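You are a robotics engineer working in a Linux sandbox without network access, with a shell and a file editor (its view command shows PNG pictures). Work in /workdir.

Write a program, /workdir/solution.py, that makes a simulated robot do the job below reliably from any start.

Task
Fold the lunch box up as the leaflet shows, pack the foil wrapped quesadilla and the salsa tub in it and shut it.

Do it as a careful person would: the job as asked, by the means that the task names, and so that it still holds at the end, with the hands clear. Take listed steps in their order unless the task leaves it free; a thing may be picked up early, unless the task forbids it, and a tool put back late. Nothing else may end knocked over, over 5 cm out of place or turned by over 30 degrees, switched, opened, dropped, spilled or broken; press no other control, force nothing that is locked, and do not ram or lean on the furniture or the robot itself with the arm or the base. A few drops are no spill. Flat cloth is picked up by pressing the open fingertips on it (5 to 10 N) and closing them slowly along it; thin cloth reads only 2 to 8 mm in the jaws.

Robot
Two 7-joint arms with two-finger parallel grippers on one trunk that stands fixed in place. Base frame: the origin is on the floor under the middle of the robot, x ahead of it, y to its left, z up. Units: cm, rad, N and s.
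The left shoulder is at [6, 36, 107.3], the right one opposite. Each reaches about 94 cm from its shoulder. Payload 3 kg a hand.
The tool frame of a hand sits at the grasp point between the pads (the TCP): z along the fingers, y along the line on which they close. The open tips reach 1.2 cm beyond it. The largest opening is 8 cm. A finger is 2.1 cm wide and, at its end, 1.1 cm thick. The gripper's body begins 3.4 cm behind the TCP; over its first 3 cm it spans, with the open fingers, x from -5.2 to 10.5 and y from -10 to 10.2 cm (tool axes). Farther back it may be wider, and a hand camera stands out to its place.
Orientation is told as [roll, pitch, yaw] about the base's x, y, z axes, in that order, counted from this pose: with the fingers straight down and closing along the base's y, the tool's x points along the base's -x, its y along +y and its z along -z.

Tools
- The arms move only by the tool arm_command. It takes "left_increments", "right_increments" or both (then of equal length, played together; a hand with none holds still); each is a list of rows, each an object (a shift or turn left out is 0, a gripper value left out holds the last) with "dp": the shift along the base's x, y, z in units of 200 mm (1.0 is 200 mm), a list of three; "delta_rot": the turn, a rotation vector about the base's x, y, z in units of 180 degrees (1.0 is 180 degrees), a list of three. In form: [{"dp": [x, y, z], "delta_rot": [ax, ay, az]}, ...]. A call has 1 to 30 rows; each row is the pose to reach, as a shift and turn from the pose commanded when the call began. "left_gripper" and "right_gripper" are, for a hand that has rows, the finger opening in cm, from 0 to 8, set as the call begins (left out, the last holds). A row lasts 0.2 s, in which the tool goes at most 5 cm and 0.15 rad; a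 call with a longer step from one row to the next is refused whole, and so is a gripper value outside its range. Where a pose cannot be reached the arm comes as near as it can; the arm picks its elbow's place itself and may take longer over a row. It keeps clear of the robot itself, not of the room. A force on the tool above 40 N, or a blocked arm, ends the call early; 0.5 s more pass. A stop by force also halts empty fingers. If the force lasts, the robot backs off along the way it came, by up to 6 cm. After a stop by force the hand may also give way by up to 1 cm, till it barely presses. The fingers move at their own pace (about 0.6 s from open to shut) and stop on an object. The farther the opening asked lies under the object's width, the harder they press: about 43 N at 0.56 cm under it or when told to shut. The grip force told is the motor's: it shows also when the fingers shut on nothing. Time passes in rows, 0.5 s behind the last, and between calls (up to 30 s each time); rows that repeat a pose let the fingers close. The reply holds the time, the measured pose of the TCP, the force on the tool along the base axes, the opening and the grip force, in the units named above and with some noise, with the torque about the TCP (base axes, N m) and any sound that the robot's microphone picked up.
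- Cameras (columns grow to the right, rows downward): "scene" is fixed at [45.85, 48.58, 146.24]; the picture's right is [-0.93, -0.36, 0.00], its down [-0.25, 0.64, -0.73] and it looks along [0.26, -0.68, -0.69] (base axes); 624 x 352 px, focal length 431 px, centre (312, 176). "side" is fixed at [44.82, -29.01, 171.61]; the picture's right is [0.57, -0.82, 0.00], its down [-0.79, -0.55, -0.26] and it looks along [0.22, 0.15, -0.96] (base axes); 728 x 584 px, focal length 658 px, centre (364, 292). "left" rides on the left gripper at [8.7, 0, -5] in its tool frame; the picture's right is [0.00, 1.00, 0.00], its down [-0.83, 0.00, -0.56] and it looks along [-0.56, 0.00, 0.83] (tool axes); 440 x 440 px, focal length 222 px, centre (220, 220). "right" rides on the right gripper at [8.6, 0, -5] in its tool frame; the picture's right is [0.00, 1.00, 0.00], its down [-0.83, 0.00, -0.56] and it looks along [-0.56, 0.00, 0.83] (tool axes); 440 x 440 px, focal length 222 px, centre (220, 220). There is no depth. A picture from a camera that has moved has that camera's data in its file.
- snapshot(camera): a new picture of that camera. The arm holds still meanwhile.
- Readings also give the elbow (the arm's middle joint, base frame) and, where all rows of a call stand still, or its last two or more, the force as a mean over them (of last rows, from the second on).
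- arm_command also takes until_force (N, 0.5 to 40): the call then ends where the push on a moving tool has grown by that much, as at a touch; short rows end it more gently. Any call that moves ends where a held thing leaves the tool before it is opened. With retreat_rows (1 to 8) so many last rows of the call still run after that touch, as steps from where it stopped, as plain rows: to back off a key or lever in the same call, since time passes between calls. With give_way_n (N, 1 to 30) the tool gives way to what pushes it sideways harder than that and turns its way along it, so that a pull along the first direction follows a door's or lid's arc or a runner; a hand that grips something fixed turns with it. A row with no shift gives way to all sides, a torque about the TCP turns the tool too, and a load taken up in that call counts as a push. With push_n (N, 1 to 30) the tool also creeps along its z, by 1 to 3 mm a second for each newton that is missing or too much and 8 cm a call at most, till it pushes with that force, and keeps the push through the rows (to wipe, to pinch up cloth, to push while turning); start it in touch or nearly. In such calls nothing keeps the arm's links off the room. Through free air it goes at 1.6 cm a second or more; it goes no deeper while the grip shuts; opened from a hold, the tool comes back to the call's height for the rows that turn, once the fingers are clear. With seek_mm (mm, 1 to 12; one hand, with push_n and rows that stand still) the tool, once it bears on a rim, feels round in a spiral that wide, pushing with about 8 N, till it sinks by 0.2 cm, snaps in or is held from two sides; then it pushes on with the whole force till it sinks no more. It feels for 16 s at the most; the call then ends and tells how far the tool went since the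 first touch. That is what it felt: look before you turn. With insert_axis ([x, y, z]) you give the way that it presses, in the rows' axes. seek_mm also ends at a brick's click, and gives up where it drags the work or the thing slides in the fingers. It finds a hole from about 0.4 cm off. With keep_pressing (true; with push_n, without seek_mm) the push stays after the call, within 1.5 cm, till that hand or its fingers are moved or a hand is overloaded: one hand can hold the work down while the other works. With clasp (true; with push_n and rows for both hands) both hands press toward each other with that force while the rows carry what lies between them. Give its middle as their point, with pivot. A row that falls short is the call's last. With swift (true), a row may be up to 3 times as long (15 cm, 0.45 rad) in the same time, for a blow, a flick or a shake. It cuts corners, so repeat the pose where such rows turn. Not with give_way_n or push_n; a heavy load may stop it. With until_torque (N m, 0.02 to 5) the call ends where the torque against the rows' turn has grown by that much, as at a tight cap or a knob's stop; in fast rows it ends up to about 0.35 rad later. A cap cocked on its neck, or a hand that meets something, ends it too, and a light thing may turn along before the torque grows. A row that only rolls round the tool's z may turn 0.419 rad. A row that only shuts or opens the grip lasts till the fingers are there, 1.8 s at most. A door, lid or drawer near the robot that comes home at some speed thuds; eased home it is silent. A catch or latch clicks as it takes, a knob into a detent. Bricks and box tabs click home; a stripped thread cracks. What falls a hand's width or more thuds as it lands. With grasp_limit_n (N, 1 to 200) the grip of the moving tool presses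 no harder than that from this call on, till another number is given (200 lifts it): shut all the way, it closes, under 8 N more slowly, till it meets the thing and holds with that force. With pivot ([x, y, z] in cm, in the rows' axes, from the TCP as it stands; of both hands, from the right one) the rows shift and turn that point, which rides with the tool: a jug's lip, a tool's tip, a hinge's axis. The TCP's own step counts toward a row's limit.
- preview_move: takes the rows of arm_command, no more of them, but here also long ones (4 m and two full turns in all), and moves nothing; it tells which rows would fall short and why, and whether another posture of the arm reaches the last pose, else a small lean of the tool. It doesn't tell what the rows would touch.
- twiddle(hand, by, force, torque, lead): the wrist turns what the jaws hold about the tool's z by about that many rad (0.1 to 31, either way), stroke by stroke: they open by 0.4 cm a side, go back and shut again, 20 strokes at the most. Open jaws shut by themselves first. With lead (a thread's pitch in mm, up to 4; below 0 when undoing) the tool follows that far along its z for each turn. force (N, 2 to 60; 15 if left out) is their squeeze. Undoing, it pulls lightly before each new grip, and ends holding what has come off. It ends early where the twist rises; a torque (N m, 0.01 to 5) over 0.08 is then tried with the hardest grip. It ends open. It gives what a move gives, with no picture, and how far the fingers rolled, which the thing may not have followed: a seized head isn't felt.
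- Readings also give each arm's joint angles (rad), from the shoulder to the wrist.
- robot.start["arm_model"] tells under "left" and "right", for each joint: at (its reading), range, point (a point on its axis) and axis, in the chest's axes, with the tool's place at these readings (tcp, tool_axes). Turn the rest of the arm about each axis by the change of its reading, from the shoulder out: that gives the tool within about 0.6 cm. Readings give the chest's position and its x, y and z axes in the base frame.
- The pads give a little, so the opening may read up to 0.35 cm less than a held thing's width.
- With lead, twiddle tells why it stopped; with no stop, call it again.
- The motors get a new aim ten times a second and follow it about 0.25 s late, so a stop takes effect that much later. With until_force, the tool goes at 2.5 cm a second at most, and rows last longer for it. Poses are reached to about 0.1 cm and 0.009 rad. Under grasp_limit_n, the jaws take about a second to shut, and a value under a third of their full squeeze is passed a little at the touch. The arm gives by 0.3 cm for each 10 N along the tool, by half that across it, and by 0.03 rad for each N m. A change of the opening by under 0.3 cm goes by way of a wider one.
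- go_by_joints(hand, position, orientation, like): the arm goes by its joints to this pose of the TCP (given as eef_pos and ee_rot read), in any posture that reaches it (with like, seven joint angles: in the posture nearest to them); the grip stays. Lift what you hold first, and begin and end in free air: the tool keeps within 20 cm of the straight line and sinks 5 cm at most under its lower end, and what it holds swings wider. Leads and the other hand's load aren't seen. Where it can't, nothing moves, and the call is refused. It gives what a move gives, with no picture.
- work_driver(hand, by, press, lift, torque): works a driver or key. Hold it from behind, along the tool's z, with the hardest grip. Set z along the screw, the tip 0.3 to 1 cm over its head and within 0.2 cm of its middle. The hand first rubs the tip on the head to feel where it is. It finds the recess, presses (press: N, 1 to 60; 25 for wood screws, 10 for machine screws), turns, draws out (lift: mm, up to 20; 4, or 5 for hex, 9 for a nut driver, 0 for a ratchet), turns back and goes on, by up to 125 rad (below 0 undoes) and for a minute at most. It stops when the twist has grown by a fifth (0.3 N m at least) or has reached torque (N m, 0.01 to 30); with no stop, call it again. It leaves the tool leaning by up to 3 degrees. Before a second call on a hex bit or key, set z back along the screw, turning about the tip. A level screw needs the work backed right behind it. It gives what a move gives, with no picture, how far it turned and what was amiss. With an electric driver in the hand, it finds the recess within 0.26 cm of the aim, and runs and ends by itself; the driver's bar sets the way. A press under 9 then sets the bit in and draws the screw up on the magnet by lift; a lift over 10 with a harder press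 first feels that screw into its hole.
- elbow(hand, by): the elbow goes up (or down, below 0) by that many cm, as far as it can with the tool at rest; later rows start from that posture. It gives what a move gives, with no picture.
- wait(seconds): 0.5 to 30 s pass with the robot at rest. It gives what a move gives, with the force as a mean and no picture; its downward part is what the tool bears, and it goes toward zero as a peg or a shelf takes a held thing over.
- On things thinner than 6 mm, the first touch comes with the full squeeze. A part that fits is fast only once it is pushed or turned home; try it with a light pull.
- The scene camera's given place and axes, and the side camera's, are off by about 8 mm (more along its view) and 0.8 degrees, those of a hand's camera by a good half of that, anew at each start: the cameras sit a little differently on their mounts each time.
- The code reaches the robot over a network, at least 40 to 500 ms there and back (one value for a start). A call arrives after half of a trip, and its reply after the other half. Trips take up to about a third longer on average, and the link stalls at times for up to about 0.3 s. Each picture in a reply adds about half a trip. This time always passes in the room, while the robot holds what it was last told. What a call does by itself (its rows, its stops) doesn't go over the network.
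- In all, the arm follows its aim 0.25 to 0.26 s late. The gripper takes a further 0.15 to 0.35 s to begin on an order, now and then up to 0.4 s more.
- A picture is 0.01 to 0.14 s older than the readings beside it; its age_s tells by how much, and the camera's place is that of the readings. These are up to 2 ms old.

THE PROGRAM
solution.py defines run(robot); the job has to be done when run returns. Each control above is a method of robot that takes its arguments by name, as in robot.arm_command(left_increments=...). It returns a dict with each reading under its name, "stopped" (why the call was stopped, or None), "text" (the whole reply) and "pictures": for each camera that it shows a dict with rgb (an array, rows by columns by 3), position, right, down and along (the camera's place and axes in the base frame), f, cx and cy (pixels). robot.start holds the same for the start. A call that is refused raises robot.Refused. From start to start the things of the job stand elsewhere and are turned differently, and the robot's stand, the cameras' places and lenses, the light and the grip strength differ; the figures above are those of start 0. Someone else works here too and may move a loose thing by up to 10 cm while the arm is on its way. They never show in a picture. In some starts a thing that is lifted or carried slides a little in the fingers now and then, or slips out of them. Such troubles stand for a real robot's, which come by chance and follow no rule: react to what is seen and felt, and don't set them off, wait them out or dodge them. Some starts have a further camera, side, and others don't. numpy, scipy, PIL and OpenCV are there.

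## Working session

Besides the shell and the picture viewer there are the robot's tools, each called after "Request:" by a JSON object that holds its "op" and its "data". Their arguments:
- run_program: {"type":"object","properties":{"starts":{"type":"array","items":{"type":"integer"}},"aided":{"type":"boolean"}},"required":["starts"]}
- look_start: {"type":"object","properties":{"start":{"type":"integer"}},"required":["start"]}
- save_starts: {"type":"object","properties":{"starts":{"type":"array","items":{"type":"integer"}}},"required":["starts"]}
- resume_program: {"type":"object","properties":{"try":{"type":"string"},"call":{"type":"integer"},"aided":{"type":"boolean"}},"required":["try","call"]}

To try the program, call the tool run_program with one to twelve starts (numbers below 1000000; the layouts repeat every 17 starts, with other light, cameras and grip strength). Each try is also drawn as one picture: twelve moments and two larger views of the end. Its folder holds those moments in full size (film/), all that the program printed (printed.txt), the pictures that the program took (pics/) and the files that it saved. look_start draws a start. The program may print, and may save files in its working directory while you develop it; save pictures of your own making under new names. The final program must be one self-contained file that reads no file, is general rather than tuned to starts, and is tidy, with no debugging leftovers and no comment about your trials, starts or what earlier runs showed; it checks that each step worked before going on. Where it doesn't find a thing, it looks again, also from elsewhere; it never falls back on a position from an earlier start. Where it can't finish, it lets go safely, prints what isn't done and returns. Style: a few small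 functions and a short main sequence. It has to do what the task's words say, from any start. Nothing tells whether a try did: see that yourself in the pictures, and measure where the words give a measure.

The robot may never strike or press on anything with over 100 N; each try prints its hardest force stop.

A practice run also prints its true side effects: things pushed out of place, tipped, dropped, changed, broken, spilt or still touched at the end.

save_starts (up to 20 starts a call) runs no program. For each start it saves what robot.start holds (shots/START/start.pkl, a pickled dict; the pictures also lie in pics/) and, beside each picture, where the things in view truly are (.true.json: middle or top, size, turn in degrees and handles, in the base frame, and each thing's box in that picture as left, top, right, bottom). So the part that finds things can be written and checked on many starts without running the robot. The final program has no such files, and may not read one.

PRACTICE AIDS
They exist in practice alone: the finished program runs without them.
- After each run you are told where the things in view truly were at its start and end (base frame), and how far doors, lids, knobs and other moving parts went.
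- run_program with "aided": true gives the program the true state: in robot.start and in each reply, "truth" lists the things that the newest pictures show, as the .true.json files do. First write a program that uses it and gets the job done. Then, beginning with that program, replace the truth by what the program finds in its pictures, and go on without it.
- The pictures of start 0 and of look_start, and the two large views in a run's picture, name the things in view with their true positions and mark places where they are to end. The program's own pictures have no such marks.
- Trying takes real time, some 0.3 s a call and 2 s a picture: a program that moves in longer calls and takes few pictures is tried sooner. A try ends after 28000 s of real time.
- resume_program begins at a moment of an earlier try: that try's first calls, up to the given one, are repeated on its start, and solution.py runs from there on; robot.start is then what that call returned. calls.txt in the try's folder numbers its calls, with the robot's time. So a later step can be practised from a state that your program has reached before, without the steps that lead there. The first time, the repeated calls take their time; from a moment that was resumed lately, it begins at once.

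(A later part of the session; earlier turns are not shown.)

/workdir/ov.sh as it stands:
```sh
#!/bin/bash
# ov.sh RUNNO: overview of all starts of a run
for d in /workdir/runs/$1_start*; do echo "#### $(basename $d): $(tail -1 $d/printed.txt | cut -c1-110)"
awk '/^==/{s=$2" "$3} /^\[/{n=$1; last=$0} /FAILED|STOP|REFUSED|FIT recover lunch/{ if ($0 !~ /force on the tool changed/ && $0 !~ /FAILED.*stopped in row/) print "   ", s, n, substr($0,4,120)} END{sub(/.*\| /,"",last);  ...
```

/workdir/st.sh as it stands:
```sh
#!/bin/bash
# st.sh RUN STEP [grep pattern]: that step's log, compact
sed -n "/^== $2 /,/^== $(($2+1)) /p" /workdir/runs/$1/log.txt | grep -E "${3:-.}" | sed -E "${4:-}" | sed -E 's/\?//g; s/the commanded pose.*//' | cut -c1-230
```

```bash
cd /workdir; sed -n 418,700p src/d_steps.py
```

```text
def roll_in(job, arm):
    """One finger stands the side flap up and rolls it over the ears, then the other closes on it from outside."""
    frame = job.frame(arm)

    def inner_wall(a):
        rim = min(.75 * a, 70)
        crease = np.array([8.33 - .7 * sind(rim), -.7, 5.24 + .7 * cosd(rim)])
        contact = face(crease, Z, -X, a, np.interp(a, (90, 145), (3.5, 3.4)))
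        return bearing(frame, contact, hand(270, 0, np.interp(a, (40, 100), (20, 4))), 5, -X)
    job.clicks, start = 0, min(job.box.folds[arm.name + ' side'] - 6, 46)
    up = [bearing(frame, on_flap(a, 10.75, -.7), hand(270, 0, 20), 5, -X, 1.6) for a in np.linspace(start, 90, 8)]
    arm.fly(frame.offset(up[0], 1.5 * X), 6 * Z, 5, elbow_out=1 - 3 * arm.side)
    arm.move(*up, step=1.5)
    arm.move(*[inner_wall(a) for a in range(10, 141, 10)], step=1)
    arm.move(frame.pose((8, -.7, 1.9), hand(270, 0, 2)), step=.5)
    for gap in (3.2, 1.4):
        arm.stay(grip=gap)


def click_home(job, arm):
    """Pinches the double wall and presses on its rim with the palm. Tells whether the tabs clicked into the floor."""
    arm.reach(job.frame(arm).pose((8, -.7, 1.15), hand(270)), step=.3)
    arm.stay(3, grip=.85)
    arm.stay(14, push_n=28)
    arm.stay(3, grip=3)
    if job.clicks < 2:
        arm.shift(1.2 * Z)
        arm.stay(grip=1.4)
        return False
    arm.stay(10, push_n=28)
    arm.shift(8 * Z)
    locked = [f'{arm.name} {panel}' for panel in ('side', 'rim', 'inner', 'front ear', 'back ear')]
    job.box.folds.update(dict.fromkeys(locked, 90), front=88, back=88)
    return True


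FIRST_PLACE, SECOND_PLACE, LAST_PLACE = (53, -10), (54, -17), (48, -5)


def fold_right_ears(job):
    arm = job.right
    hold_box(job, job.left, LEANING, FIRST_PLACE)
    if job.box.folds['right back ear'] < 30:
        start_back_ear(job, arm)
    fold_ear(job, arm, 'front', FRONT_EAR, 0, 165, elbow_out=-2)
    job.look(arm, dict(back=job.box.folds['back']))
    fold_ear(job, arm, 'back', BACK_EAR, 30, 165, elbow_out=-12, twist=2)
    job.view(arm, rise=False)


def crease_right_flap(job):
    hold_box(job, job.left, LEANING, FIRST_PLACE)
    crease_flap(job, job.right, (78, 72), 112)


def fold_left_ears(job):
    arm = job.left
    hold_box(job, job.right, UPRIGHT, FIRST_PLACE)
    fold_ear(job, arm, 'front', FRONT_EAR, 0, 145, elbow_out=10)


def lock_right_side(job):
    """The left hand keeps both walls upright, by the back wall and the front ear, while the right rolls its side in.

    The rim only drops between the walls when the front wall leans out a little, so the left hand eases off for that.
    """
    left, right = job.arms
    frame = hold_box(job, right, UPRIGHT, FIRST_PLACE)

    def clamp(u, v, w):
        return frame.pose((u, v, w), hand(180, 75), (-1.05, 4, 1.2))
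    swing_front(job, 90)
    left.fly(clamp(14, 11, 7.5), 4 * Z, 8, elbow_out=4)
    left.move(clamp(8.6, 11, 6.2), clamp(8.6, 6.4, 6.2), step=1.5)
    left.reach(clamp(8.1, 5.55, 5.6), step=.6)
    left.bear_down(15)
    release(job)
    job.holder, (seat, turn) = left, left.pose
    job.look(right, {'front': 92, 'back': 87, 'right side': job.box.folds['right side']})
    check(min(job.box.folds['front'], job.box.folds['back']) > 81, 'the walls are not held upright')
    roll_in(job, right)
    for ease in (.3, .4, .2, .5, .3, .1):
        left.aim = left.pose
        left.reach((np.r_[left.aim[0][:2], seat[2] + ease], turn))
        if click_home(job, right):
            left.shift(1.5 * Z, step=.5)
            left.move(frame.offset(left.aim, (7, 1, 1)), frame.offset(left.aim, (10, 1, 9)))
            job.holder = None
            return
        left.bear_down(15)
    raise Failed('the tabs did not click home')


def crease_left_flap(job):
    arm = job.left
    hold_box(job, job.right, LOCKED, SECOND_PLACE)
    if job.box.folds['left back ear'] < 30:
        start_back_ear(job, arm)
    fold_ear(job, arm, 'back', BACK_EAR, 35, 163, elbow_out=None)
    fold_ear(job, arm, 'front', FRONT_EAR_LOCKED, 55, 168, elbow_out=10)
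    crease_flap(job, arm, (88, 88), 88)


def lock_left_side(job):
    hold_box(job, job.right, LOCKED, SECOND_PLACE)
    roll_in(job, job.left)
    release(job)
    check(any(click_home(job, job.left) for _ in range(5)), 'the tabs did not click home')


# ---------------------------------------------------------------- packing and shutting

def place_box(job):
    """Carries the open box to where both hands can get at it from the sides."""
    hold_box(job, job.left, LOCKED, LAST_PLACE)
    release(job)


def pack(job, food):
    arm, (u, v, w) = job.right, (2.1, -.45, 1.9) if food is job.quesadilla else (-2.5, -.6, 2.1)
    job.view(job.left, 17.5)
    pick(job, food)
    carry_food(job, job.frame(arm).pose((20, -1, 4), hand(270)))
    frame = job.look(job.left, fly=False).of(arm)
    carry_food(job, *[frame.pose(place, hand(270)) for place in ((15, -1, 7.5), (u, -1, 7.5), (u, v, 6.5))])
    put(job, frame.pose((u, v, w), hand(270)))
    job.packed.append(food)
    arm.move(frame.pose((u, -2, 9), hand(270)), frame.pose((22, -3, 9), hand(270)))


HINGE = np.array([0, 5.53, 5.18])


def along_lid(a):
    return np.array([0, -sind(a), cosd(a)])


def fold_wing(job, arm):
    """From the side, one finger turns the lid's wing in, and both then pinch it flat against the lid."""
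    frame, turn = job.frame(arm), hand(180, 70)
    crease = HINGE + 6.5 * along_lid(-3) + 7.2 * X
    path = [bearing(frame, face(crease, X, -Y, a, 3), turn, 4, -Y) for a in (*range(0, 91, 10), *range(99, 136, 9))]
    arm.fly(frame.offset(path[0], (5, 1.2, 0)), 6 * Z, 4, elbow_out=2 - 2 * arm.side)
    arm.move(frame.offset(path[0], 1.2 * Y), *path, step=1.5)
    arm.move(*[frame.pose(crease + (-2.5, -.2, 0), turn)] * 6, step=.5, grip=0, grasp_limit_n=15)
    check(.35 < arm.gap < 2.2, 'the wing is not in the fingers')
    job.holder, job.box.folds[arm.name + ' wing'] = arm, 103


def leave_wing(job, arm):
    arm.stay(grip=5, grasp_limit_n=200)
    arm.move(job.frame(arm).offset(arm.aim, (8, 0, 1)), step=2)


def astride(frame, lid, flap, roll):
    """One finger on the lid and the other on its tuck flap, which that sets to the given fold."""
    turn = rot(X, roll) @ hand(0, -8)
    reach = 10.17 + .15 * np.tan(np.radians(flap / 2)) - 3.5 * sind(flap - 90 + lid - roll) / sind(flap)
    return frame.pose(HINGE + X + reach * along_lid(lid) + .15 * along_lid(lid - 90), turn, (0, np.sign(turn[1, 1]) * 1.75, 1.2))


# For each angle of the lid: the tuck flap's fold and the hand's roll.
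SHUTTING = (-3, 110, -30), (60, 112, 15), (68, 110, 14), (76, 100, 9), (84, 92, 3), (91.5, 90, 0)


def fold_wings(job):
    left, right = job.arms
    frame = job.look(left, dict(lid=job.box.folds['lid']))
    top = [frame.pose(HINGE + 3.5 * X + r * along_lid(-3), hand(0, -12)) for r in (15.6, 11.6)]
    left.fly(top[0], 3 * Z, 4, elbow_out=5)
    left.move(top[1], step=2)
    grip_card(left)
    fold_wing(job, right)
    left.let_go(5, 4)
    left.move(frame.offset(left.aim, 18 * X))
    fold_wing(job, left)
    leave_wing(job, right)


def tuck_lid(job):
    """The right hand folds the tuck flap and leads it in behind the front wall; the left holds lid, then box, still."""
    left, right = job.arms
    if job.holder is not left:
        check(job.box.folds['lid'] < 20, 'the lid hangs half open')
        fold_wing(job, left)
    frame = job.look(right, dict(lid=0))
    crease, turn = HINGE + X + 10.17 * along_lid(-3), rot(X, -30) @ hand(0, -8)
    path = [bearing(frame, face(crease, along_lid(-3), along_lid(87), a, 3.3), turn, 3.5, -Y) for a in range(0, 101, 10)]
    right.fly(frame.offset(path[0], 1.5 * Y), 5 * Z, 3.5)
    right.move(*path, astride(frame, *SHUTTING[0]), step=1.5)
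    leave_wing(job, left)

    def rim(u, w):
        return job.frame(left).pose((u, -1, w), hand(180, 80), (-1.05, 0, 1.2))

    def close(*angles):
        right.move(*[astride(frame, a, *keyed(a, SHUTTING)) for a in angles], step=1.2)
    left.move(rim(15, 10), rim(8.3, 7), step=2.5)
    left.reach(rim(8.15, 5.9))
    left.bear_down(12)
    close(*range(0, 51, 5))
    left.find_aim()
    left.move(*[frame.of(left).offset(left.aim, by) for by in ((0, 0, .4), (.3, 0, .8), (8, 0, 3))], step=2)
    close(55, 60, 63, 66, 69, 72, 76, 80, 84, 88, 90)
    lift_off(right, 8)
    left.move(frame.of(left).offset(left.aim, (2, 0, 16)))
    job.holder = None


def shut_lid(job):
    """Tucks the lid in, presses it down and sees that it stays."""
    arm = job.right
    if job.box.folds['lid'] < 70:
        tuck_lid(job)
    frame = job.look(arm, dict(lid=88, tuck=90))
    check(job.box.folds['lid'] > 70, 'the lid sprang open')
    arm.fly(frame.pose((0, -3.2, 7.5), hand(0, -8)), 4 * Z, 0)
    arm.stay(12, push_n=8)
    height = arm.pose[0][2] - 1.2 - job.sight.table
    lift_off(arm)
    job.look(arm, dict(lid=90))
    check(height < 5.9 and job.box.folds['lid'] > 84, 'the lid is not right down')


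# ---------------------------------------------------------------- the job

def clear_hands(job):
    """Frees both hands from the box, the one that holds it last, and puts down any food."""
    if job.right.gap < 3:
        job.carried = None
    for arm in sorted(job.arms, key=lambda arm: arm is job.holder):
        arm.find_aim()
        if arm is job.left or not job.carried:
            arm.stay(grip=arm.gap + 3, grasp_limit_n=200)
        arm.shift(Z, step=.5)
        arm.shift(-6 * arm.aim[1][:, 2], step=2)
        arm.shift(max(0, job.sight.table + (10 if job.carried else 24) - arm.aim[0][2]) * Z)
    job.holder = job.grip = None
    if job.carried:
        lay_down(job)


def recover(job):
    """Lets go and looks the table over afresh."""
    clear_hands(job)
    if job.edge:
        job.survey()
        creases = 'front', 'back', 'lid', 'left side', 'right side'
        check(job.sight.find_again(job.box, job.pictures, creases), 'the box is not in sight')
        for food in job.food:
            if food not in job.packed:
                job.find_food(food, job.pictures)


def attempt(job, step, *arguments):
    """Does a step, with three more tries if it fails. Returns None, or the last problem."""
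    problem = None
    for _ in range(4):
        try:
            if problem:
                recover(job)
            return step(job, *arguments)
        except Failed as failure:
            problem = failure
    return problem


def run(robot):
    job = Job(robot)
    steps = [(get_bearings,), *[(set_aside, food) for food in job.food], (raise_front,), (raise_back,),
             (fold_right_ears,), (crease_right_flap,), (fold_left_ears,), (lock_right_side,),
             (crease_left_flap,), (lock_left_side,), (place_box,), *[(pack, food) for food in job.food],
             (fold_wings,), (shut_lid,)]
    for number, step in enumerate(steps):
        problem = attempt(job, *step)
        if problem:
            with suppress(Failed):
                clear_hands(job)
            print(f'Stopped: {problem}. Not done:', ', '.join(s[0].__name__.replace('_', ' ') for s in steps[number:]))
            return
    print('The lunch box is folded, packed and shut.')
```

```bash
cd /workdir; ./ov.sh 092 12; ls runs | tail -20
```

```text
#### 092_start1: The lunch box is folded, packed and shut.
    12 pack [359] STOP stopped in row 7 (right hand): the held thing left the tool; the commanded pose is now the measured one | 
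    12 pack [360] FAILED check:2 the quesadilla slipped out
    12 pack [385] FIT recover lunch box True [-0.08  0.12 -0.02] 0 front 90/87 back 88/86 lid -1/-0 left side 90/89 right side 89/89
    15 shut_lid [465] STOP stopped in row 11 (right hand): the held thing left the tool; the commanded pose is now the measured one | 
    END [480] BW=89 FW=87 LBE=89 LFE=89 LIW=86 LLW=103 LOW=89 LWT=93 LID=94 RBE=89 RFE=89 RIW=88 RLW=103 ROW=89 RWT=92 TF=86 @48.5,-5.3,-89
#### 092_start10: Stopped: stopped in row 1 (right hand): the force on the tool passed its limit at 40 N (the readings are from 
    12 pack [387] STOP stopped in row 1 (right hand): the force on the tool passed its limit at 40 N (the readings are from after the stop
    12 pack [411] FIT recover lunch box True [-0.03  0.18 -0.03] 0 front 89/87 back 86/84 lid -1/0 left side 90/89 right side 90/90
    12 pack [415] STOP stopped in row 1 (right hand): the force on the tool passed its limit at 40 N (the readings are from after the stop
    12 pack [438] FIT recover lunch box True [-0.04  0.18 -0.03] 0 front 89/87 back 86/84 lid -0/0 left side 90/89 right side 90/90
    12 pack [442] STOP stopped in row 1 (right hand): the force on the tool passed its limit at 40 N (the readings are from after the stop
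    12 pack [465] FIT recover lunch box True [-0.03  0.19 -0.03] 0 front 89/87 back 86/84 lid -0/0 left side 90/89 right side 90/90
    12 pack [469] STOP stopped in row 1 (right hand): the force on the tool passed its limit at 40 N (the readings are from after the stop
    END [477] BW=84 FW=87 LBE=89 LFE=89 LIW=91 LOW=89 LWT=89 RBE=89 RFE=89 RIW=99 ROW=90 RWT=80 @48.0,-4.9,-90
#### 092_start11: Stopped: the box is not in sight. Not done: crease left flap, lock left side, place box, pack, pack, fold wing
    9 crease_left_flap [301] STOP stopped in row 1 (right hand): the held thing left the tool; the commanded pose is now the measured one | 
    9 crease_left_flap [306] STOP stopped in row 8 (right hand): the force on the tool passed its limit at 48 N (the readings are from after the stop
    9 crease_left_flap [332] FIT recover lunch box False [-12.12   5.82  -0.01] -1 front 88/84 back 88/84 lid -0/-2 left side 0/0 right side 90/89
    9 crease_left_flap [332] FAILED check:2 the box is not in sight
    9 crease_left_flap [354] FIT recover lunch box False [-4.61 -7.08 -0.01] 127 front 88/84 back 88/84 lid -0/-0 left side 0/0 right side 90/89
    9 crease_left_flap [354] FAILED check:2 the box is not in sight
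    9 crease_left_flap [376] FIT recover lunch box False [-4.61 -7.08 -0.01] 127 front 88/84 back 88/84 lid -0/-0 left side 0/0 right side 90/89
    9 crease_left_flap [376] FAILED check:2 the box is not in sight
    END [384] BW=84 FW=84 LBE=83 LFE=89 RBE=89 RFE=89 RIW=88 ROW=89 RWT=91 @46.3,-20.2,144
#### 092_start12: Stopped: the salsa tub is not in the fingers. Not done: set aside, raise front, raise back, fold right ears, c
    2 set_aside [70] FAILED pick:23 the salsa tub is not in the fingers
    2 set_aside [94] FIT recover lunch box True [-0.   -0.11  1.1 ] 0 front 0/0 back -0/-0 lid 0/-0 left side -0/-0 right side -0/-0
    2 set_aside [138] FAILED pick:23 the salsa tub is not in the fingers
    2 set_aside [161] FIT recover lunch box True [ 0.01 -0.12  1.1 ] 0 front 0/0 back -0/-0 lid 0/-0 left side -0/-0 right side -0/-0
    2 set_aside [211] FAILED pick:23 the salsa tub is not in the fingers
    2 set_aside [234] FIT recover lunch box True [-0.   -0.12  1.1 ] 0 front 0/0 back -0/-0 lid 0/-0 left side -0/-0 right side -0/-0
    2 set_aside [284] FAILED pick:23 the salsa tub is not in the fingers
    END [292]  @48.9,-0.8,-123
#### 092_start15: The lunch box is folded, packed and shut.
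    10 lock_left_side [328] STOP stopped in row 9 (left hand): the held thing left the tool; the commanded pose is now the measured one | 
    15 shut_lid [442] STOP stopped in row 11 (right hand): the held thing left the tool; the commanded pose is now the measured one | 
    END [457] BW=89 FW=87 LBE=89 LFE=89 LIW=86 LLW=103 LOW=89 LWT=93 LID=93 RBE=89 RFE=89 RIW=88 RLW=103 ROW=89 RWT=91 TF=86 @49.0,-5.2,-88
#### 092_start16: The lunch box is folded, packed and shut.
    0 get_bearings [18] FAILED check:2 the table was not felt
    0 get_bearings [46] FAILED check:2 the table was not felt
    0 get_bearings [74] FAILED check:2 the table was not felt
    15 shut_lid [500] STOP stopped in row 10 (right hand): the held thing left the tool; the commanded pose is now the measured one | 
    END [515] BW=88 FW=86 LBE=89 LFE=89 LIW=87 LLW=103 LOW=89 LWT=92 LID=94 RBE=89 RFE=89 RIW=88 RLW=103 ROW=89 RWT=91 TF=85 @49.0,-5.4,-88
#### 092_start4: Stopped: the lid is not right down. Not done: shut lid
    3 raise_front [93] FAILED check:2 the front wall is not in the fingers
    3 raise_front [118] FIT recover lunch box True [ 0.05 -0.02  0.  ] 0 front 30/29 back 0/-0 lid -0/0 left side 0/0 right side 1/1
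    15 shut_lid [481] STOP stopped in row 10 (right hand): the held thing left the tool; the commanded pose is now the measured one | 
    15 shut_lid [496] FAILED check:2 the lid is not right down
    15 shut_lid [520] FIT recover lunch box True [-0.06  0.03  0.  ] 1 front 91/87 back 89/88 lid 86/94 left side 89/89 right side 89/89
    15 shut_lid [530] FAILED check:2 the lid is not right down
    15 shut_lid [553] FIT recover lunch box True [-0.1   0.04  0.  ] 1 front 90/87 back 89/88 lid 86/94 left side 90/89 right side 89/89
    15 shut_lid [563] FAILED check:2 the lid is not right down
    15 shut_lid [586] FIT recover lunch box True [-0.01  0.08  0.  ] 1 front 90/87 back 89/88 lid 86/94 left side 89/89 right side 89/89
    15 shut_lid [596] FAILED check:2 the lid is not right down
    END [604] BW=88 FW=87 LBE=89 LFE=89 LIW=86 LLW=103 LOW=89 LWT=93 LID=94 RBE=89 RFE=89 RIW=89 RLW=103 ROW=89 RWT=90 TF=85 @49.1,-5.2,-88
#### 092_start5: The lunch box is folded, packed and shut.
    15 shut_lid [425] STOP stopped in row 11 (right hand): the held thing left the tool; the commanded pose is now the measured one | 
    END [440] BW=89 FW=87 LBE=89 LFE=89 LIW=86 LLW=103 LOW=89 LWT=93 LID=93 RBE=89 RFE=89 RIW=89 RLW=103 ROW=89 RWT=90 TF=86 @49.1,-5.2,-87
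#### 092_start6: Stopped: the lid sprang open. Not done: shut lid
    15 shut_lid [434] STOP stopped in row 11 (right hand): the held thing left the tool; the commanded pose is now the measured one | 
    15 shut_lid [449] FAILED check:2 the lid is not right down
    15 shut_lid [473] FIT recover lunch box True [-0.06  0.08 -0.01] 0 front 89/86 back 89/88 lid 83/85 left side 89/89 right side 89/89
    15 shut_lid [483] FAILED check:2 the lid is not right down
    15 shut_lid [506] FIT recover lunch box True [ 0.    0.14 -0.01] 0 front 88/86 back 89/88 lid 83/85 left side 90/89 right side 89/89
    15 shut_lid [508] FAILED check:2 the lid sprang open
    15 shut_lid [530] FIT recover lunch box True [-0.01  0.16 -0.01] 0 front 89/86 back 89/88 lid 83/85 left side 90/89 right side 89/89
    15 shut_lid [532] FAILED check:2 the lid sprang open
    END [540] BW=88 FW=86 LBE=89 LFE=89 LIW=87 LLW=103 LOW=89 LWT=92 LID=85 RBE=89 RFE=89 RIW=89 RLW=103 ROW=89 RWT=90 TF=92 @48.8,-5.3,-88
#### 092_start7: Stopped: the lid sprang open. Not done: shut lid
    15 shut_lid [394] STOP stopped in row 10 (right hand): the held thing left the tool; the commanded pose is now the measured one | 
    15 shut_lid [409] FAILED check:2 the lid is not right down
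    15 shut_lid [433] FIT recover lunch box True [ 0.03  0.01 -0.01] 0 front 89/86 back 88/88 lid 84/94 left side 89/89 right side 90/89
    15 shut_lid [435] FAILED check:2 the lid sprang open
    15 shut_lid [457] FIT recover lunch box True [ 0.03  0.02 -0.01] 0 front 89/86 back 88/88 lid 84/94 left side 89/89 right side 90/89
    15 shut_lid [459] FAILED check:2 the lid sprang open
    15 shut_lid [481] FIT recover lunch box True [ 0.03  0.   -0.01] 0 front 89/86 back 88/88 lid 84/94 left side 89/89 right side 90/89
    15 shut_lid [483] FAILED check:2 the lid sprang open
    END [491] BW=88 FW=86 LBE=89 LFE=89 LIW=87 LLW=103 LOW=89 LWT=92 LID=94 RBE=89 RFE=89 RIW=88 RLW=103 ROW=89 RWT=91 TF=84 @48.9,-5.2,-88
#### 092_start8: Stopped: stopped in row 1 (right hand): the force on the tool passed its limit at 54 N (the readings are from 
    10 lock_left_side [318] STOP stopped in row 1 (left hand): the force on the tool passed its limit at 40 N (the readings are from after the stop)
    10 lock_left_side [344] FIT recover lunch box True [ 0.03  0.03 -0.01] 0 front 89/86 back 87/85 lid -1/0 left side 89/90 right side 90/89
    13 pack [418] STOP stopped in row 1 (right hand): the force on the tool passed its limit at 40 N (the readings are from after the stop
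    13 pack [442] FIT recover lunch box True [ 0.02  0.09 -0.01] 0 front 90/87 back 87/85 lid -1/0 left side 90/89 right side 89/89
    13 pack [446] STOP stopped in row 1 (right hand): the force on the tool passed its limit at 40 N (the readings are from after the stop
    13 pack [469] FIT recover lunch box True [ 0.02  0.11 -0.01] 0 front 89/87 back 87/85 lid -1/0 left side 90/89 right side 89/89
    13 pack [473] STOP stopped in row 1 (right hand): the force on the tool passed its limit at 40 N (the readings are from after the stop
    13 pack [496] FIT recover lunch box True [ 0.01  0.11 -0.01] 0 front 89/87 back 87/85 lid -1/0 left side 90/89 right side 89/89
    13 pack [500] STOP stopped in row 1 (right hand): the force on the tool passed its limit at 54 N (the readings are from after the stop
    END [508] BW=85 FW=87 LBE=89 LFE=89 LIW=87 LOW=89 LWT=92 RBE=89 RFE=89 RIW=88 ROW=89 RWT=91 @48.2,-4.8,-90
#### 092_start9: Stopped: the lid sprang open. Not done: shut lid
    15 shut_lid [432] STOP stopped in row 11 (right hand): the held thing left the tool; the commanded pose is now the measured one | 
    15 shut_lid [439] FAILED check:2 the lid sprang open
    15 shut_lid [463] FIT recover lunch box True [-0.09  0.08 -0.02] 0 front 88/86 back 87/86 lid 83/87 left side 89/89 right side 89/89
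    15 shut_lid [465] FAILED check:2 the lid sprang open
    15 shut_lid [487] FIT recover lunch box True [-0.1   0.02 -0.02] 0 front 88/86 back 86/86 lid 83/87 left side 90/89 right side 88/89
    15 shut_lid [497] FAILED check:2 the lid is not right down
    15 shut_lid [520] FIT recover lunch box True [-0.12  0.04 -0.02] 0 front 88/86 back 86/86 lid 83/88 left side 90/89 right side 89/89
    15 shut_lid [522] FAILED check:2 the lid sprang open
    END [530] BW=86 FW=86 LBE=89 LFE=89 LIW=87 LLW=103 LOW=89 LWT=92 LID=88 RBE=89 RFE=89 RIW=89 RLW=103 ROW=89 RWT=90 TF=89 @48.5,-5.5,-89
091_start1
091_start13
091_start15
091_start2
091_start3
091_start4
091_start7
091_start9
092_start1
092_start10
092_start11
092_start12
092_start15
092_start16
092_start4
092_start5
092_start6
092_start7
092_start8
092_start9
```

```bash
cd /workdir; for s in 6 9 5; do echo "######## $s"; ./st.sh 092_start$s 15 'tuck_lid|shut_lid' 's/ (LBE|LFE|LIW|LOW|LWT|RBE|RFE|RIW|ROW|RWT)=[0-9?]*//g' | head -34 | tail -24; cat runs/092_start$s/printed.txt | tail -3; done; ls runs/092_start6 | grep -v pkl
```

```text
######## 6
[430] tuck_lid:19 l[9.1 -1.1 7.1] F[-0.1 0.5 0.5] g4.95 r[1.0 5.3 14.8] F[-0.9 0.1 3.8] g3.57 | BW=86 FW=86 LLW=103 LID=5 RLW=103 TF=112 @48.5,-5.4,-88
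[431] tuck_lid:20 l[9.0 -1.0 6.6] F[0.8 -1.3 10.2] g4.95 r[1.0 5.3 14.8] F[-0.2 -1.4 4.2] g3.57 | BW=86 FW=86 LLW=103 LID=5 RLW=103 TF=112 @48.5,-5.4,-88
[433] tuck_lid:23 l[17.2 -1.3 9.1] F[0.2 -0.8 -0.3] g4.95 r[1.3 -1.7 10.9] F[-0.6 -0.7 3.9] g3.59 | BW=91 FW=86 LLW=103 LID=47 RLW=103 TF=117 @48.6,-5.5,-88
[436] tuck_lid:25 l[17.1 -1.5 9.1] F[-0.3 0.2 0.3] g4.95 r[1.2 -3.2 8.0] F[0.4 0.3 -0.4] g3.50 | BW=88 FW=86 LLW=103 LID=85 RLW=103 TF=92 @48.8,-5.4,-88
[437] tuck_lid:25 r[1.3 -3.3 16.0] F[-0.7 -0.8 -0.2] g3.50 | BW=88 FW=86 LLW=103 LID=85 RLW=103 TF=92 @48.8,-5.4,-88
[438] tuck_lid:26 l[19.2 -1.6 25.1] F[0.4 0.0 0.0] g4.95 | BW=88 FW=86 LLW=103 LID=85 RLW=103 TF=92 @48.8,-5.4,-88
[439] shut_lid:5 l[19.2 -1.5 25.0] F[-0.1 -0.2 -0.3] g4.95 r[1.2 -3.2 24.0] F[0.4 -0.8 -0.4] g3.50 | BW=88 FW=86 LLW=103 LID=85 RLW=103 TF=92 @48.8,-5.4,-88
[440] shut_lid:5 r[15.1 1.3 24.2] F[-0.3 -0.2 -0.2] g3.50 | BW=88 FW=86 LLW=103 LID=85 RLW=103 TF=92 @48.8,-5.4,-88
[441] shut_lid:5 | BW=88 FW=86 LLW=103 LID=85 RLW=103 TF=92 @48.8,-5.4,-88
   FIT shut_lid:5 lunch box q=0.92 err [-0.12  0.09 -0.01] -0.3 prior [-0.02 -0.19] lid 85/85 tuck 90/92
[442] shut_lid:7 r[15.1 1.3 24.2] F[-0.2 -0.3 0.1] g0.01 | BW=88 FW=86 LLW=103 LID=85 RLW=103 TF=92 @48.8,-5.4,-88
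[443] shut_lid:7 l[19.3 -1.5 25.1] F[0.7 0.0 0.4] g4.95 r[0.0 -3.1 12.7] F[0.5 0.3 0.0] g0.01 | BW=88 FW=86 LLW=103 LID=85 RLW=103 TF=92 @48.8,-5.4,-88
[444] shut_lid:7 l[19.2 -1.5 25.1] F[-0.4 -0.6 0.4] g4.95 r[0.4 -3.1 8.6] F[-0.7 -0.8 1.4] g0.01 | BW=88 FW=86 LLW=103 LID=85 RLW=103 TF=92 @48.8,-5.4,-88
[445] shut_lid:8 r[0.2 -3.0 7.7] F[1.8 -2.5 8.5] g0.01 | BW=88 FW=86 LLW=103 LID=85 RLW=103 TF=92 @48.8,-5.4,-88
[446] shut_lid:10 l[19.2 -1.5 25.1] F[0.1 0.2 -0.5] g4.95 r[0.2 -3.1 9.0] F[0.4 1.2 -0.3] g0.01 | BW=88 FW=86 LLW=103 LID=85 RLW=103 TF=92 @48.8,-5.4,-88
[447] shut_lid:11 r[-0.1 -2.9 23.9] F[0.5 0.5 0.2] g0.01 | BW=88 FW=86 LLW=103 LID=85 RLW=103 TF=92 @48.8,-5.4,-88
[448] shut_lid:11 l[19.3 -1.5 25.1] F[-0.6 0.5 0.0] g4.95 r[14.8 1.5 24.2] F[-0.5 -1.1 0.5] g0.01 | BW=88 FW=86 LLW=103 LID=85 RLW=103 TF=92 @48.8,-5.4,-88
[449] shut_lid:11 | BW=88 FW=86 LLW=103 LID=85 RLW=103 TF=92 @48.8,-5.4,-88
   FIT shut_lid:11 lunch box q=0.92 err [-0.1   0.03 -0.01] -0.1 prior [-0.12  0.09] lid 73/85
[474] shut_lid:5 r[15.0 1.5 24.2] F[0.3 -0.4 -0.4] g8.01 | BW=88 FW=86 LLW=103 LID=85 RLW=103 TF=92 @48.8,-5.4,-88
[475] shut_lid:5 | BW=88 FW=86 LLW=103 LID=85 RLW=103 TF=92 @48.8,-5.4,-88
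   FIT shut_lid:5 lunch box q=0.95 err [-0.19  0.17 -0.01] -0.6 prior [-0.06  0.08] lid 72/85 tuck 92/92
[476] shut_lid:7 r[15.0 1.6 24.1] F[-0.3 -1.0 0.0] g0.02 | BW=88 FW=86 LLW=103 LID=85 RLW=103 TF=92 @48.8,-5.4,-88
[477] shut_lid:7 l[14.4 1.7 29.3] F[-0.2 0.2 -0.2] g7.99 r[-0.0 -3.0 12.6] F[-0.5 0.7 -0.4] g0.02 | BW=88 FW=86 LLW=103 LID=85 RLW=103 TF=92 @48.8,-5.4,-88
Stopped: the lid sprang open. Not done: shut lid
######## 9
[427] tuck_lid:19 l[8.7 -1.0 7.3] F[-0.1 -0.6 -0.8] g5.00 r[1.2 5.6 14.9] F[0.0 0.3 4.6] g3.54 | BW=86 FW=87 LLW=103 LID=4 RLW=103 TF=111 @48.1,-5.2,-89
[428] tuck_lid:19 l[9.0 -1.0 7.0] F[-0.1 -0.0 -0.7] g5.00 r[1.2 5.6 14.9] F[-0.5 -0.3 5.2] g3.52 | BW=86 FW=87 LLW=103 LID=4 RLW=103 TF=111 @48.1,-5.2,-89
[429] tuck_lid:20 l[8.9 -0.9 6.6] F[-0.3 0.4 11.9] g5.00 r[1.2 5.6 14.9] F[-1.9 0.0 4.2] g3.52 | BW=86 FW=87 LLW=103 LID=4 RLW=103 TF=110 @48.1,-5.2,-89
[431] tuck_lid:23 l[17.0 -1.5 9.1] F[0.3 0.5 -0.5] g5.00 r[1.2 -1.6 11.0] F[-1.4 -2.9 6.3] g3.57 | BW=89 FW=86 LLW=103 LID=47 RLW=103 TF=116 @48.2,-5.3,-89
[434] tuck_lid:25 r[1.1 -3.1 8.0] F[0.2 -0.6 0.1] g3.52 | BW=86 FW=86 LLW=103 LID=87 RLW=103 TF=89 @48.5,-5.5,-89
[435] tuck_lid:25 l[17.2 -1.8 9.1] F[0.5 0.1 -0.3] g5.00 r[1.3 -3.1 16.1] F[0.2 0.7 0.4] g3.52 | BW=86 FW=86 LLW=103 LID=87 RLW=103 TF=89 @48.5,-5.5,-89
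[436] tuck_lid:26 l[19.2 -1.7 25.0] F[0.6 0.1 0.3] g5.00 | BW=86 FW=86 LLW=103 LID=87 RLW=103 TF=89 @48.5,-5.5,-89
[437] shut_lid:5 l[19.1 -1.7 25.0] F[-0.0 0.6 -0.2] g5.00 r[1.1 -3.0 24.1] F[0.8 0.4 0.2] g3.52 | BW=86 FW=86 LLW=103 LID=87 RLW=103 TF=89 @48.5,-5.5,-89
[438] shut_lid:5 r[14.9 1.6 24.3] F[0.1 0.4 -0.3] g3.52 | BW=86 FW=86 LLW=103 LID=87 RLW=103 TF=89 @48.5,-5.5,-89
[439] shut_lid:5 | BW=86 FW=86 LLW=103 LID=87 RLW=103 TF=89 @48.5,-5.5,-89
   FIT shut_lid:5 lunch box q=0.89 err [-0.06  0.12 -0.02] -0.3 prior [-0.1  -0.11] lid 39/87 tuck 94/89
[464] shut_lid:5 r[15.0 1.8 24.2] F[0.1 -0.3 0.1] g8.00 | BW=86 FW=86 LLW=103 LID=87 RLW=103 TF=89 @48.5,-5.5,-89
[465] shut_lid:5 | BW=86 FW=86 LLW=103 LID=87 RLW=103 TF=89 @48.5,-5.5,-89
   FIT shut_lid:5 lunch box q=0.94 err [-0.05  0.06 -0.02] -0.2 prior [-0.09  0.08] lid 66/87 tuck 94/89
[488] shut_lid:5 l[14.5 1.7 29.2] F[-0.8 0.1 0.0] g7.95 r[14.9 1.8 24.1] F[0.6 -0.0 -0.1] g8.00 | BW=86 FW=86 LLW=103 LID=87 RLW=103 TF=89 @48.5,-5.5,-89
[489] shut_lid:5 | BW=86 FW=86 LLW=103 LID=87 RLW=103 TF=89 @48.5,-5.5,-89
   FIT shut_lid:5 lunch box q=0.93 err [-0.09  0.01 -0.02] -0.1 prior [-0.1   0.02] lid 71/87 tuck 91/89
[490] shut_lid:7 l[14.5 1.7 29.2] F[-0.3 0.2 0.7] g7.95 r[14.9 1.8 24.1] F[-0.5 0.4 -0.4] g0.02 | BW=86 FW=86 LLW=103 LID=87 RLW=103 TF=89 @48.5,-5.5,-89
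[491] shut_lid:7 l[14.5 1.7 29.2] F[-1.0 -0.0 0.2] g7.95 r[0.1 -3.2 12.6] F[-0.9 1.0 -0.7] g0.02 | BW=86 FW=86 LLW=103 LID=87 RLW=103 TF=89 @48.5,-5.5,-89
[492] shut_lid:7 l[14.4 1.7 29.2] F[-0.5 0.4 -0.1] g7.95 r[0.3 -3.2 8.7] F[-0.3 0.7 -0.2] g0.02 | BW=86 FW=86 LLW=103 LID=87 RLW=103 TF=89 @48.5,-5.5,-89
[493] shut_lid:8 l[14.5 1.7 29.2] F[-0.7 -0.2 -0.7] g7.95 r[0.1 -3.2 7.7] F[1.1 -2.2 7.0] g0.02 | BW=86 FW=86 LLW=103 LID=88 RLW=103 TF=88 @48.5,-5.5,-89
[494] shut_lid:10 r[0.1 -3.3 9.0] F[0.1 0.1 -0.1] g0.02 | BW=86 FW=86 LLW=103 LID=88 RLW=103 TF=89 @48.5,-5.5,-89
[495] shut_lid:11 l[14.5 1.7 29.1] F[0.7 0.2 -0.6] g7.95 r[0.0 -3.4 23.8] F[0.3 0.3 0.2] g0.02 | BW=86 FW=86 LLW=103 LID=88 RLW=103 TF=89 @48.5,-5.5,-89
[496] shut_lid:11 r[15.0 1.8 24.2] F[-0.5 -0.5 -0.1] g0.02 | BW=86 FW=86 LLW=103 LID=88 RLW=103 TF=89 @48.5,-5.5,-89
Stopped: the lid sprang open. Not done: shut lid
######## 5
[414] tuck_lid:9 r[1.4 11.1 23.5] F[-0.2 0.5 0.3] g3.55 | BW=85 FW=87 LLW=172 LID=4 RLW=103 @48.6,-5.3,-85
[415] tuck_lid:9 r[1.3 11.1 18.5] F[0.1 0.4 0.6] g3.55 | BW=85 FW=87 LLW=172 LID=4 RLW=103 @48.6,-5.4,-85
[416] tuck_lid:10 l[5.9 5.7 12.0] F[-0.3 0.6 0.6] g0.56 r[1.2 5.3 14.9] F[-0.9 -1.3 5.3] g3.60 | BW=85 FW=87 LLW=172 LID=5 RLW=103 TF=108 @48.6,-5.2,-86
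[419] tuck_lid:18 l[9.1 -0.9 8.2] F[1.0 0.6 0.3] g4.98 r[1.3 5.3 14.9] F[-1.3 -0.5 2.8] g3.58 | BW=85 FW=87 LLW=103 LID=4 RLW=103 TF=108 @48.6,-5.2,-86
[420] tuck_lid:19 l[9.1 -0.9 7.2] F[-0.3 0.1 1.0] g4.98 | BW=85 FW=87 LLW=103 LID=4 RLW=103 TF=108 @48.6,-5.2,-86
[421] tuck_lid:19 l[9.0 -0.9 7.1] F[0.8 0.4 -0.5] g4.98 r[1.3 5.3 14.9] F[0.1 0.5 3.8] g3.58 | BW=85 FW=87 LLW=103 LID=4 RLW=103 TF=108 @48.6,-5.2,-86
[422] tuck_lid:20 l[8.9 -0.6 6.6] F[-0.3 -0.6 12.8] g4.98 r[1.3 5.2 14.9] F[-1.0 -0.1 3.5] g3.57 | BW=85 FW=87 LLW=103 LID=4 RLW=103 TF=108 @48.6,-5.2,-86
[424] tuck_lid:23 l[17.0 -0.7 9.1] F[-0.3 0.3 -1.2] g4.98 r[1.3 -1.5 10.9] F[1.2 -0.6 4.3] g3.57 | BW=89 FW=87 LLW=103 LID=49 RLW=103 TF=116 @48.6,-5.2,-86
[427] tuck_lid:25 r[1.2 -3.4 8.1] F[0.0 0.1 -0.7] g3.44 | BW=89 FW=87 LLW=103 LID=92 RLW=103 TF=88 @49.1,-5.2,-87
[428] tuck_lid:25 r[1.3 -3.3 16.0] F[-0.6 0.4 0.3] g3.44 | BW=89 FW=87 LLW=103 LID=92 RLW=103 TF=88 @49.1,-5.2,-87
[429] tuck_lid:26 l[18.9 -1.6 25.1] F[-0.3 -0.3 -0.4] g4.98 | BW=89 FW=87 LLW=103 LID=92 RLW=103 TF=88 @49.1,-5.2,-87
[430] shut_lid:5 r[1.2 -3.4 24.2] F[0.7 0.3 -1.1] g3.44 | BW=89 FW=87 LLW=103 LID=92 RLW=103 TF=88 @49.1,-5.2,-87
[431] shut_lid:5 r[15.2 0.8 24.2] F[1.1 0.0 0.2] g3.44 | BW=89 FW=87 LLW=103 LID=92 RLW=103 TF=88 @49.1,-5.2,-87
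[432] shut_lid:5 | BW=89 FW=87 LLW=103 LID=92 RLW=103 TF=88 @49.1,-5.2,-87
   FIT shut_lid:5 lunch box q=0.85 err [ 0.06 -0.07  0.  ] 0.6 prior [ 0.09 -0.36] lid 84/92 tuck 90/88
[433] shut_lid:7 r[15.2 0.9 24.2] F[-0.1 -1.2 -0.2] g0.00 | BW=89 FW=87 LLW=103 LID=92 RLW=103 TF=88 @49.1,-5.2,-87
[434] shut_lid:7 l[19.0 -1.7 25.0] F[0.0 -0.1 -0.2] g4.98 r[0.3 -3.3 12.7] F[-0.7 0.2 -0.8] g0.00 | BW=89 FW=87 LLW=103 LID=92 RLW=103 TF=88 @49.1,-5.2,-87
[435] shut_lid:7 l[18.9 -1.7 25.0] F[-0.4 0.1 -0.3] g4.98 r[0.2 -3.2 8.8] F[-0.4 0.4 0.1] g0.00 | BW=89 FW=87 LLW=103 LID=92 RLW=103 TF=88 @49.1,-5.2,-87
[436] shut_lid:8 r[-0.1 -3.2 6.3] F[0.8 -2.5 7.4] g0.00 | BW=89 FW=87 LLW=103 LID=93 RLW=103 TF=86 @49.1,-5.2,-87
[437] shut_lid:10 r[-0.2 -3.3 7.6] F[0.0 0.8 -0.1] g0.00 | BW=89 FW=87 LLW=103 LID=93 RLW=103 TF=86 @49.1,-5.2,-87
[438] shut_lid:11 r[-0.1 -3.3 24.0] F[-0.4 -0.7 0.0] g0.00 | BW=89 FW=87 LLW=103 LID=93 RLW=103 TF=86 @49.1,-5.2,-87
[439] shut_lid:11 r[15.0 1.1 24.2] F[0.1 0.3 0.1] g0.00 | BW=89 FW=87 LLW=103 LID=93 RLW=103 TF=86 @49.1,-5.2,-87
[440] shut_lid:11 | BW=89 FW=87 LLW=103 LID=93 RLW=103 TF=86 @49.1,-5.2,-87
   FIT shut_lid:11 lunch box q=0.91 err [-0.01 -0.03  0.  ] 0.3 prior [ 0.06 -0.07] lid 135/93
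The lunch box is folded, packed and shut.
calls.txt
film
film.png
log.txt
pics
printed.txt
solution.py
state00.txt
state01.txt
state02.txt
state03.txt
state04.txt
state05.txt
state06.txt
state07.txt
state08.txt
state09.txt
state10.txt
state11.txt
state12.txt
state13.txt
state14.txt
state15.txt
```

```bash
cd /workdir; cat dev/v.py
```

```text
import pickle, glob, time, sys
from PIL import Image
exec(open('/workdir/src/a_core.py').read()+open('/workdir/src/b_sight.py').read())
np.set_printoptions(precision=2, suppress=True, linewidth=200)
def looks(d): return [pickle.load(open(f,'rb')) for f in sorted(glob.glob(f'/workdir/runs/{d}/look*.pkl'))]
def pic(L): p=Picture(L['picture'],L['camera']); p.rgb=L['picture']['rgb']; return p
NAMES={'front':'front wall','back':'back wall','lid':'lid','tuck':'tuck flap',**{f'{s} {a}':f'{s} {b}' for s in('left','right') for a,b in (('side','outer wall'),('rim','wall top'),('inner','inner wall'),('front ear','front ear'),('back ear','back ear'),('wing','lid wing'))}}
def truefolds(T): return {'floor':0.,**{k:T.get('lunch box '+v,{}).get('now',0.) for k,v in NAMES.items()}}
def trueframe(T,n='lunch box'): t=T[n]; return Frame([*t['centre'][:2],74.],t['yaw'])
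def overlay(S,things,p,k=2,dots=True):
    im=cv2.resize(p.rgb,None,fx=k,fy=k,interpolation=cv2.INTER_CUBIC)
    for t in things:
        C=t.corners(t.frame,t.folds); s,tg,n=S.edges(C,p,3)
        for c in C: cv2.polylines(im,[np.int32(16*((p.pixels(c[1],S.error[p.camera]).clip(-2000,2000)+.5)*k-.5))],True,(0,90,255),1,cv2.LINE_AA,4)
        at=p.pixels(on_edges(C,s),S.error[p.camera]); q=at+s[:,3:]*(tg-(at*s[:,3:]).sum(1))[:,None]
        if dots:
            for x in q: cv2.circle(im,tuple(map(int,((x+.5)*k-.5)*16)),16,(255,0,0),-1,cv2.LINE_AA,4)
    return im
def case(run, n, name='lunc'):
    """sight, thing (prior), picture, look for the fit after call n"""
    pr=pickle.load(open(f'/workdir/runs/{run}/fit{n:03d}_{name}.pkl','rb')); L=pickle.load(open(f'/workdir/runs/{run}/look{n:03d}.pkl','rb'))
    S=Sight(); S.error,S.wood,S.table=pr['error'],pr['wood'],pr['table']
    t=Thing(pr['thing'],{'lunc':lunch_box(),'ques':QUESADILLA,'sals':TUB}[name]); t.frame=Frame(pr['frame'][:3],pr['frame'][3]); t.folds.update(pr['folds'])
    return S,t,pic(L),L,pr
```

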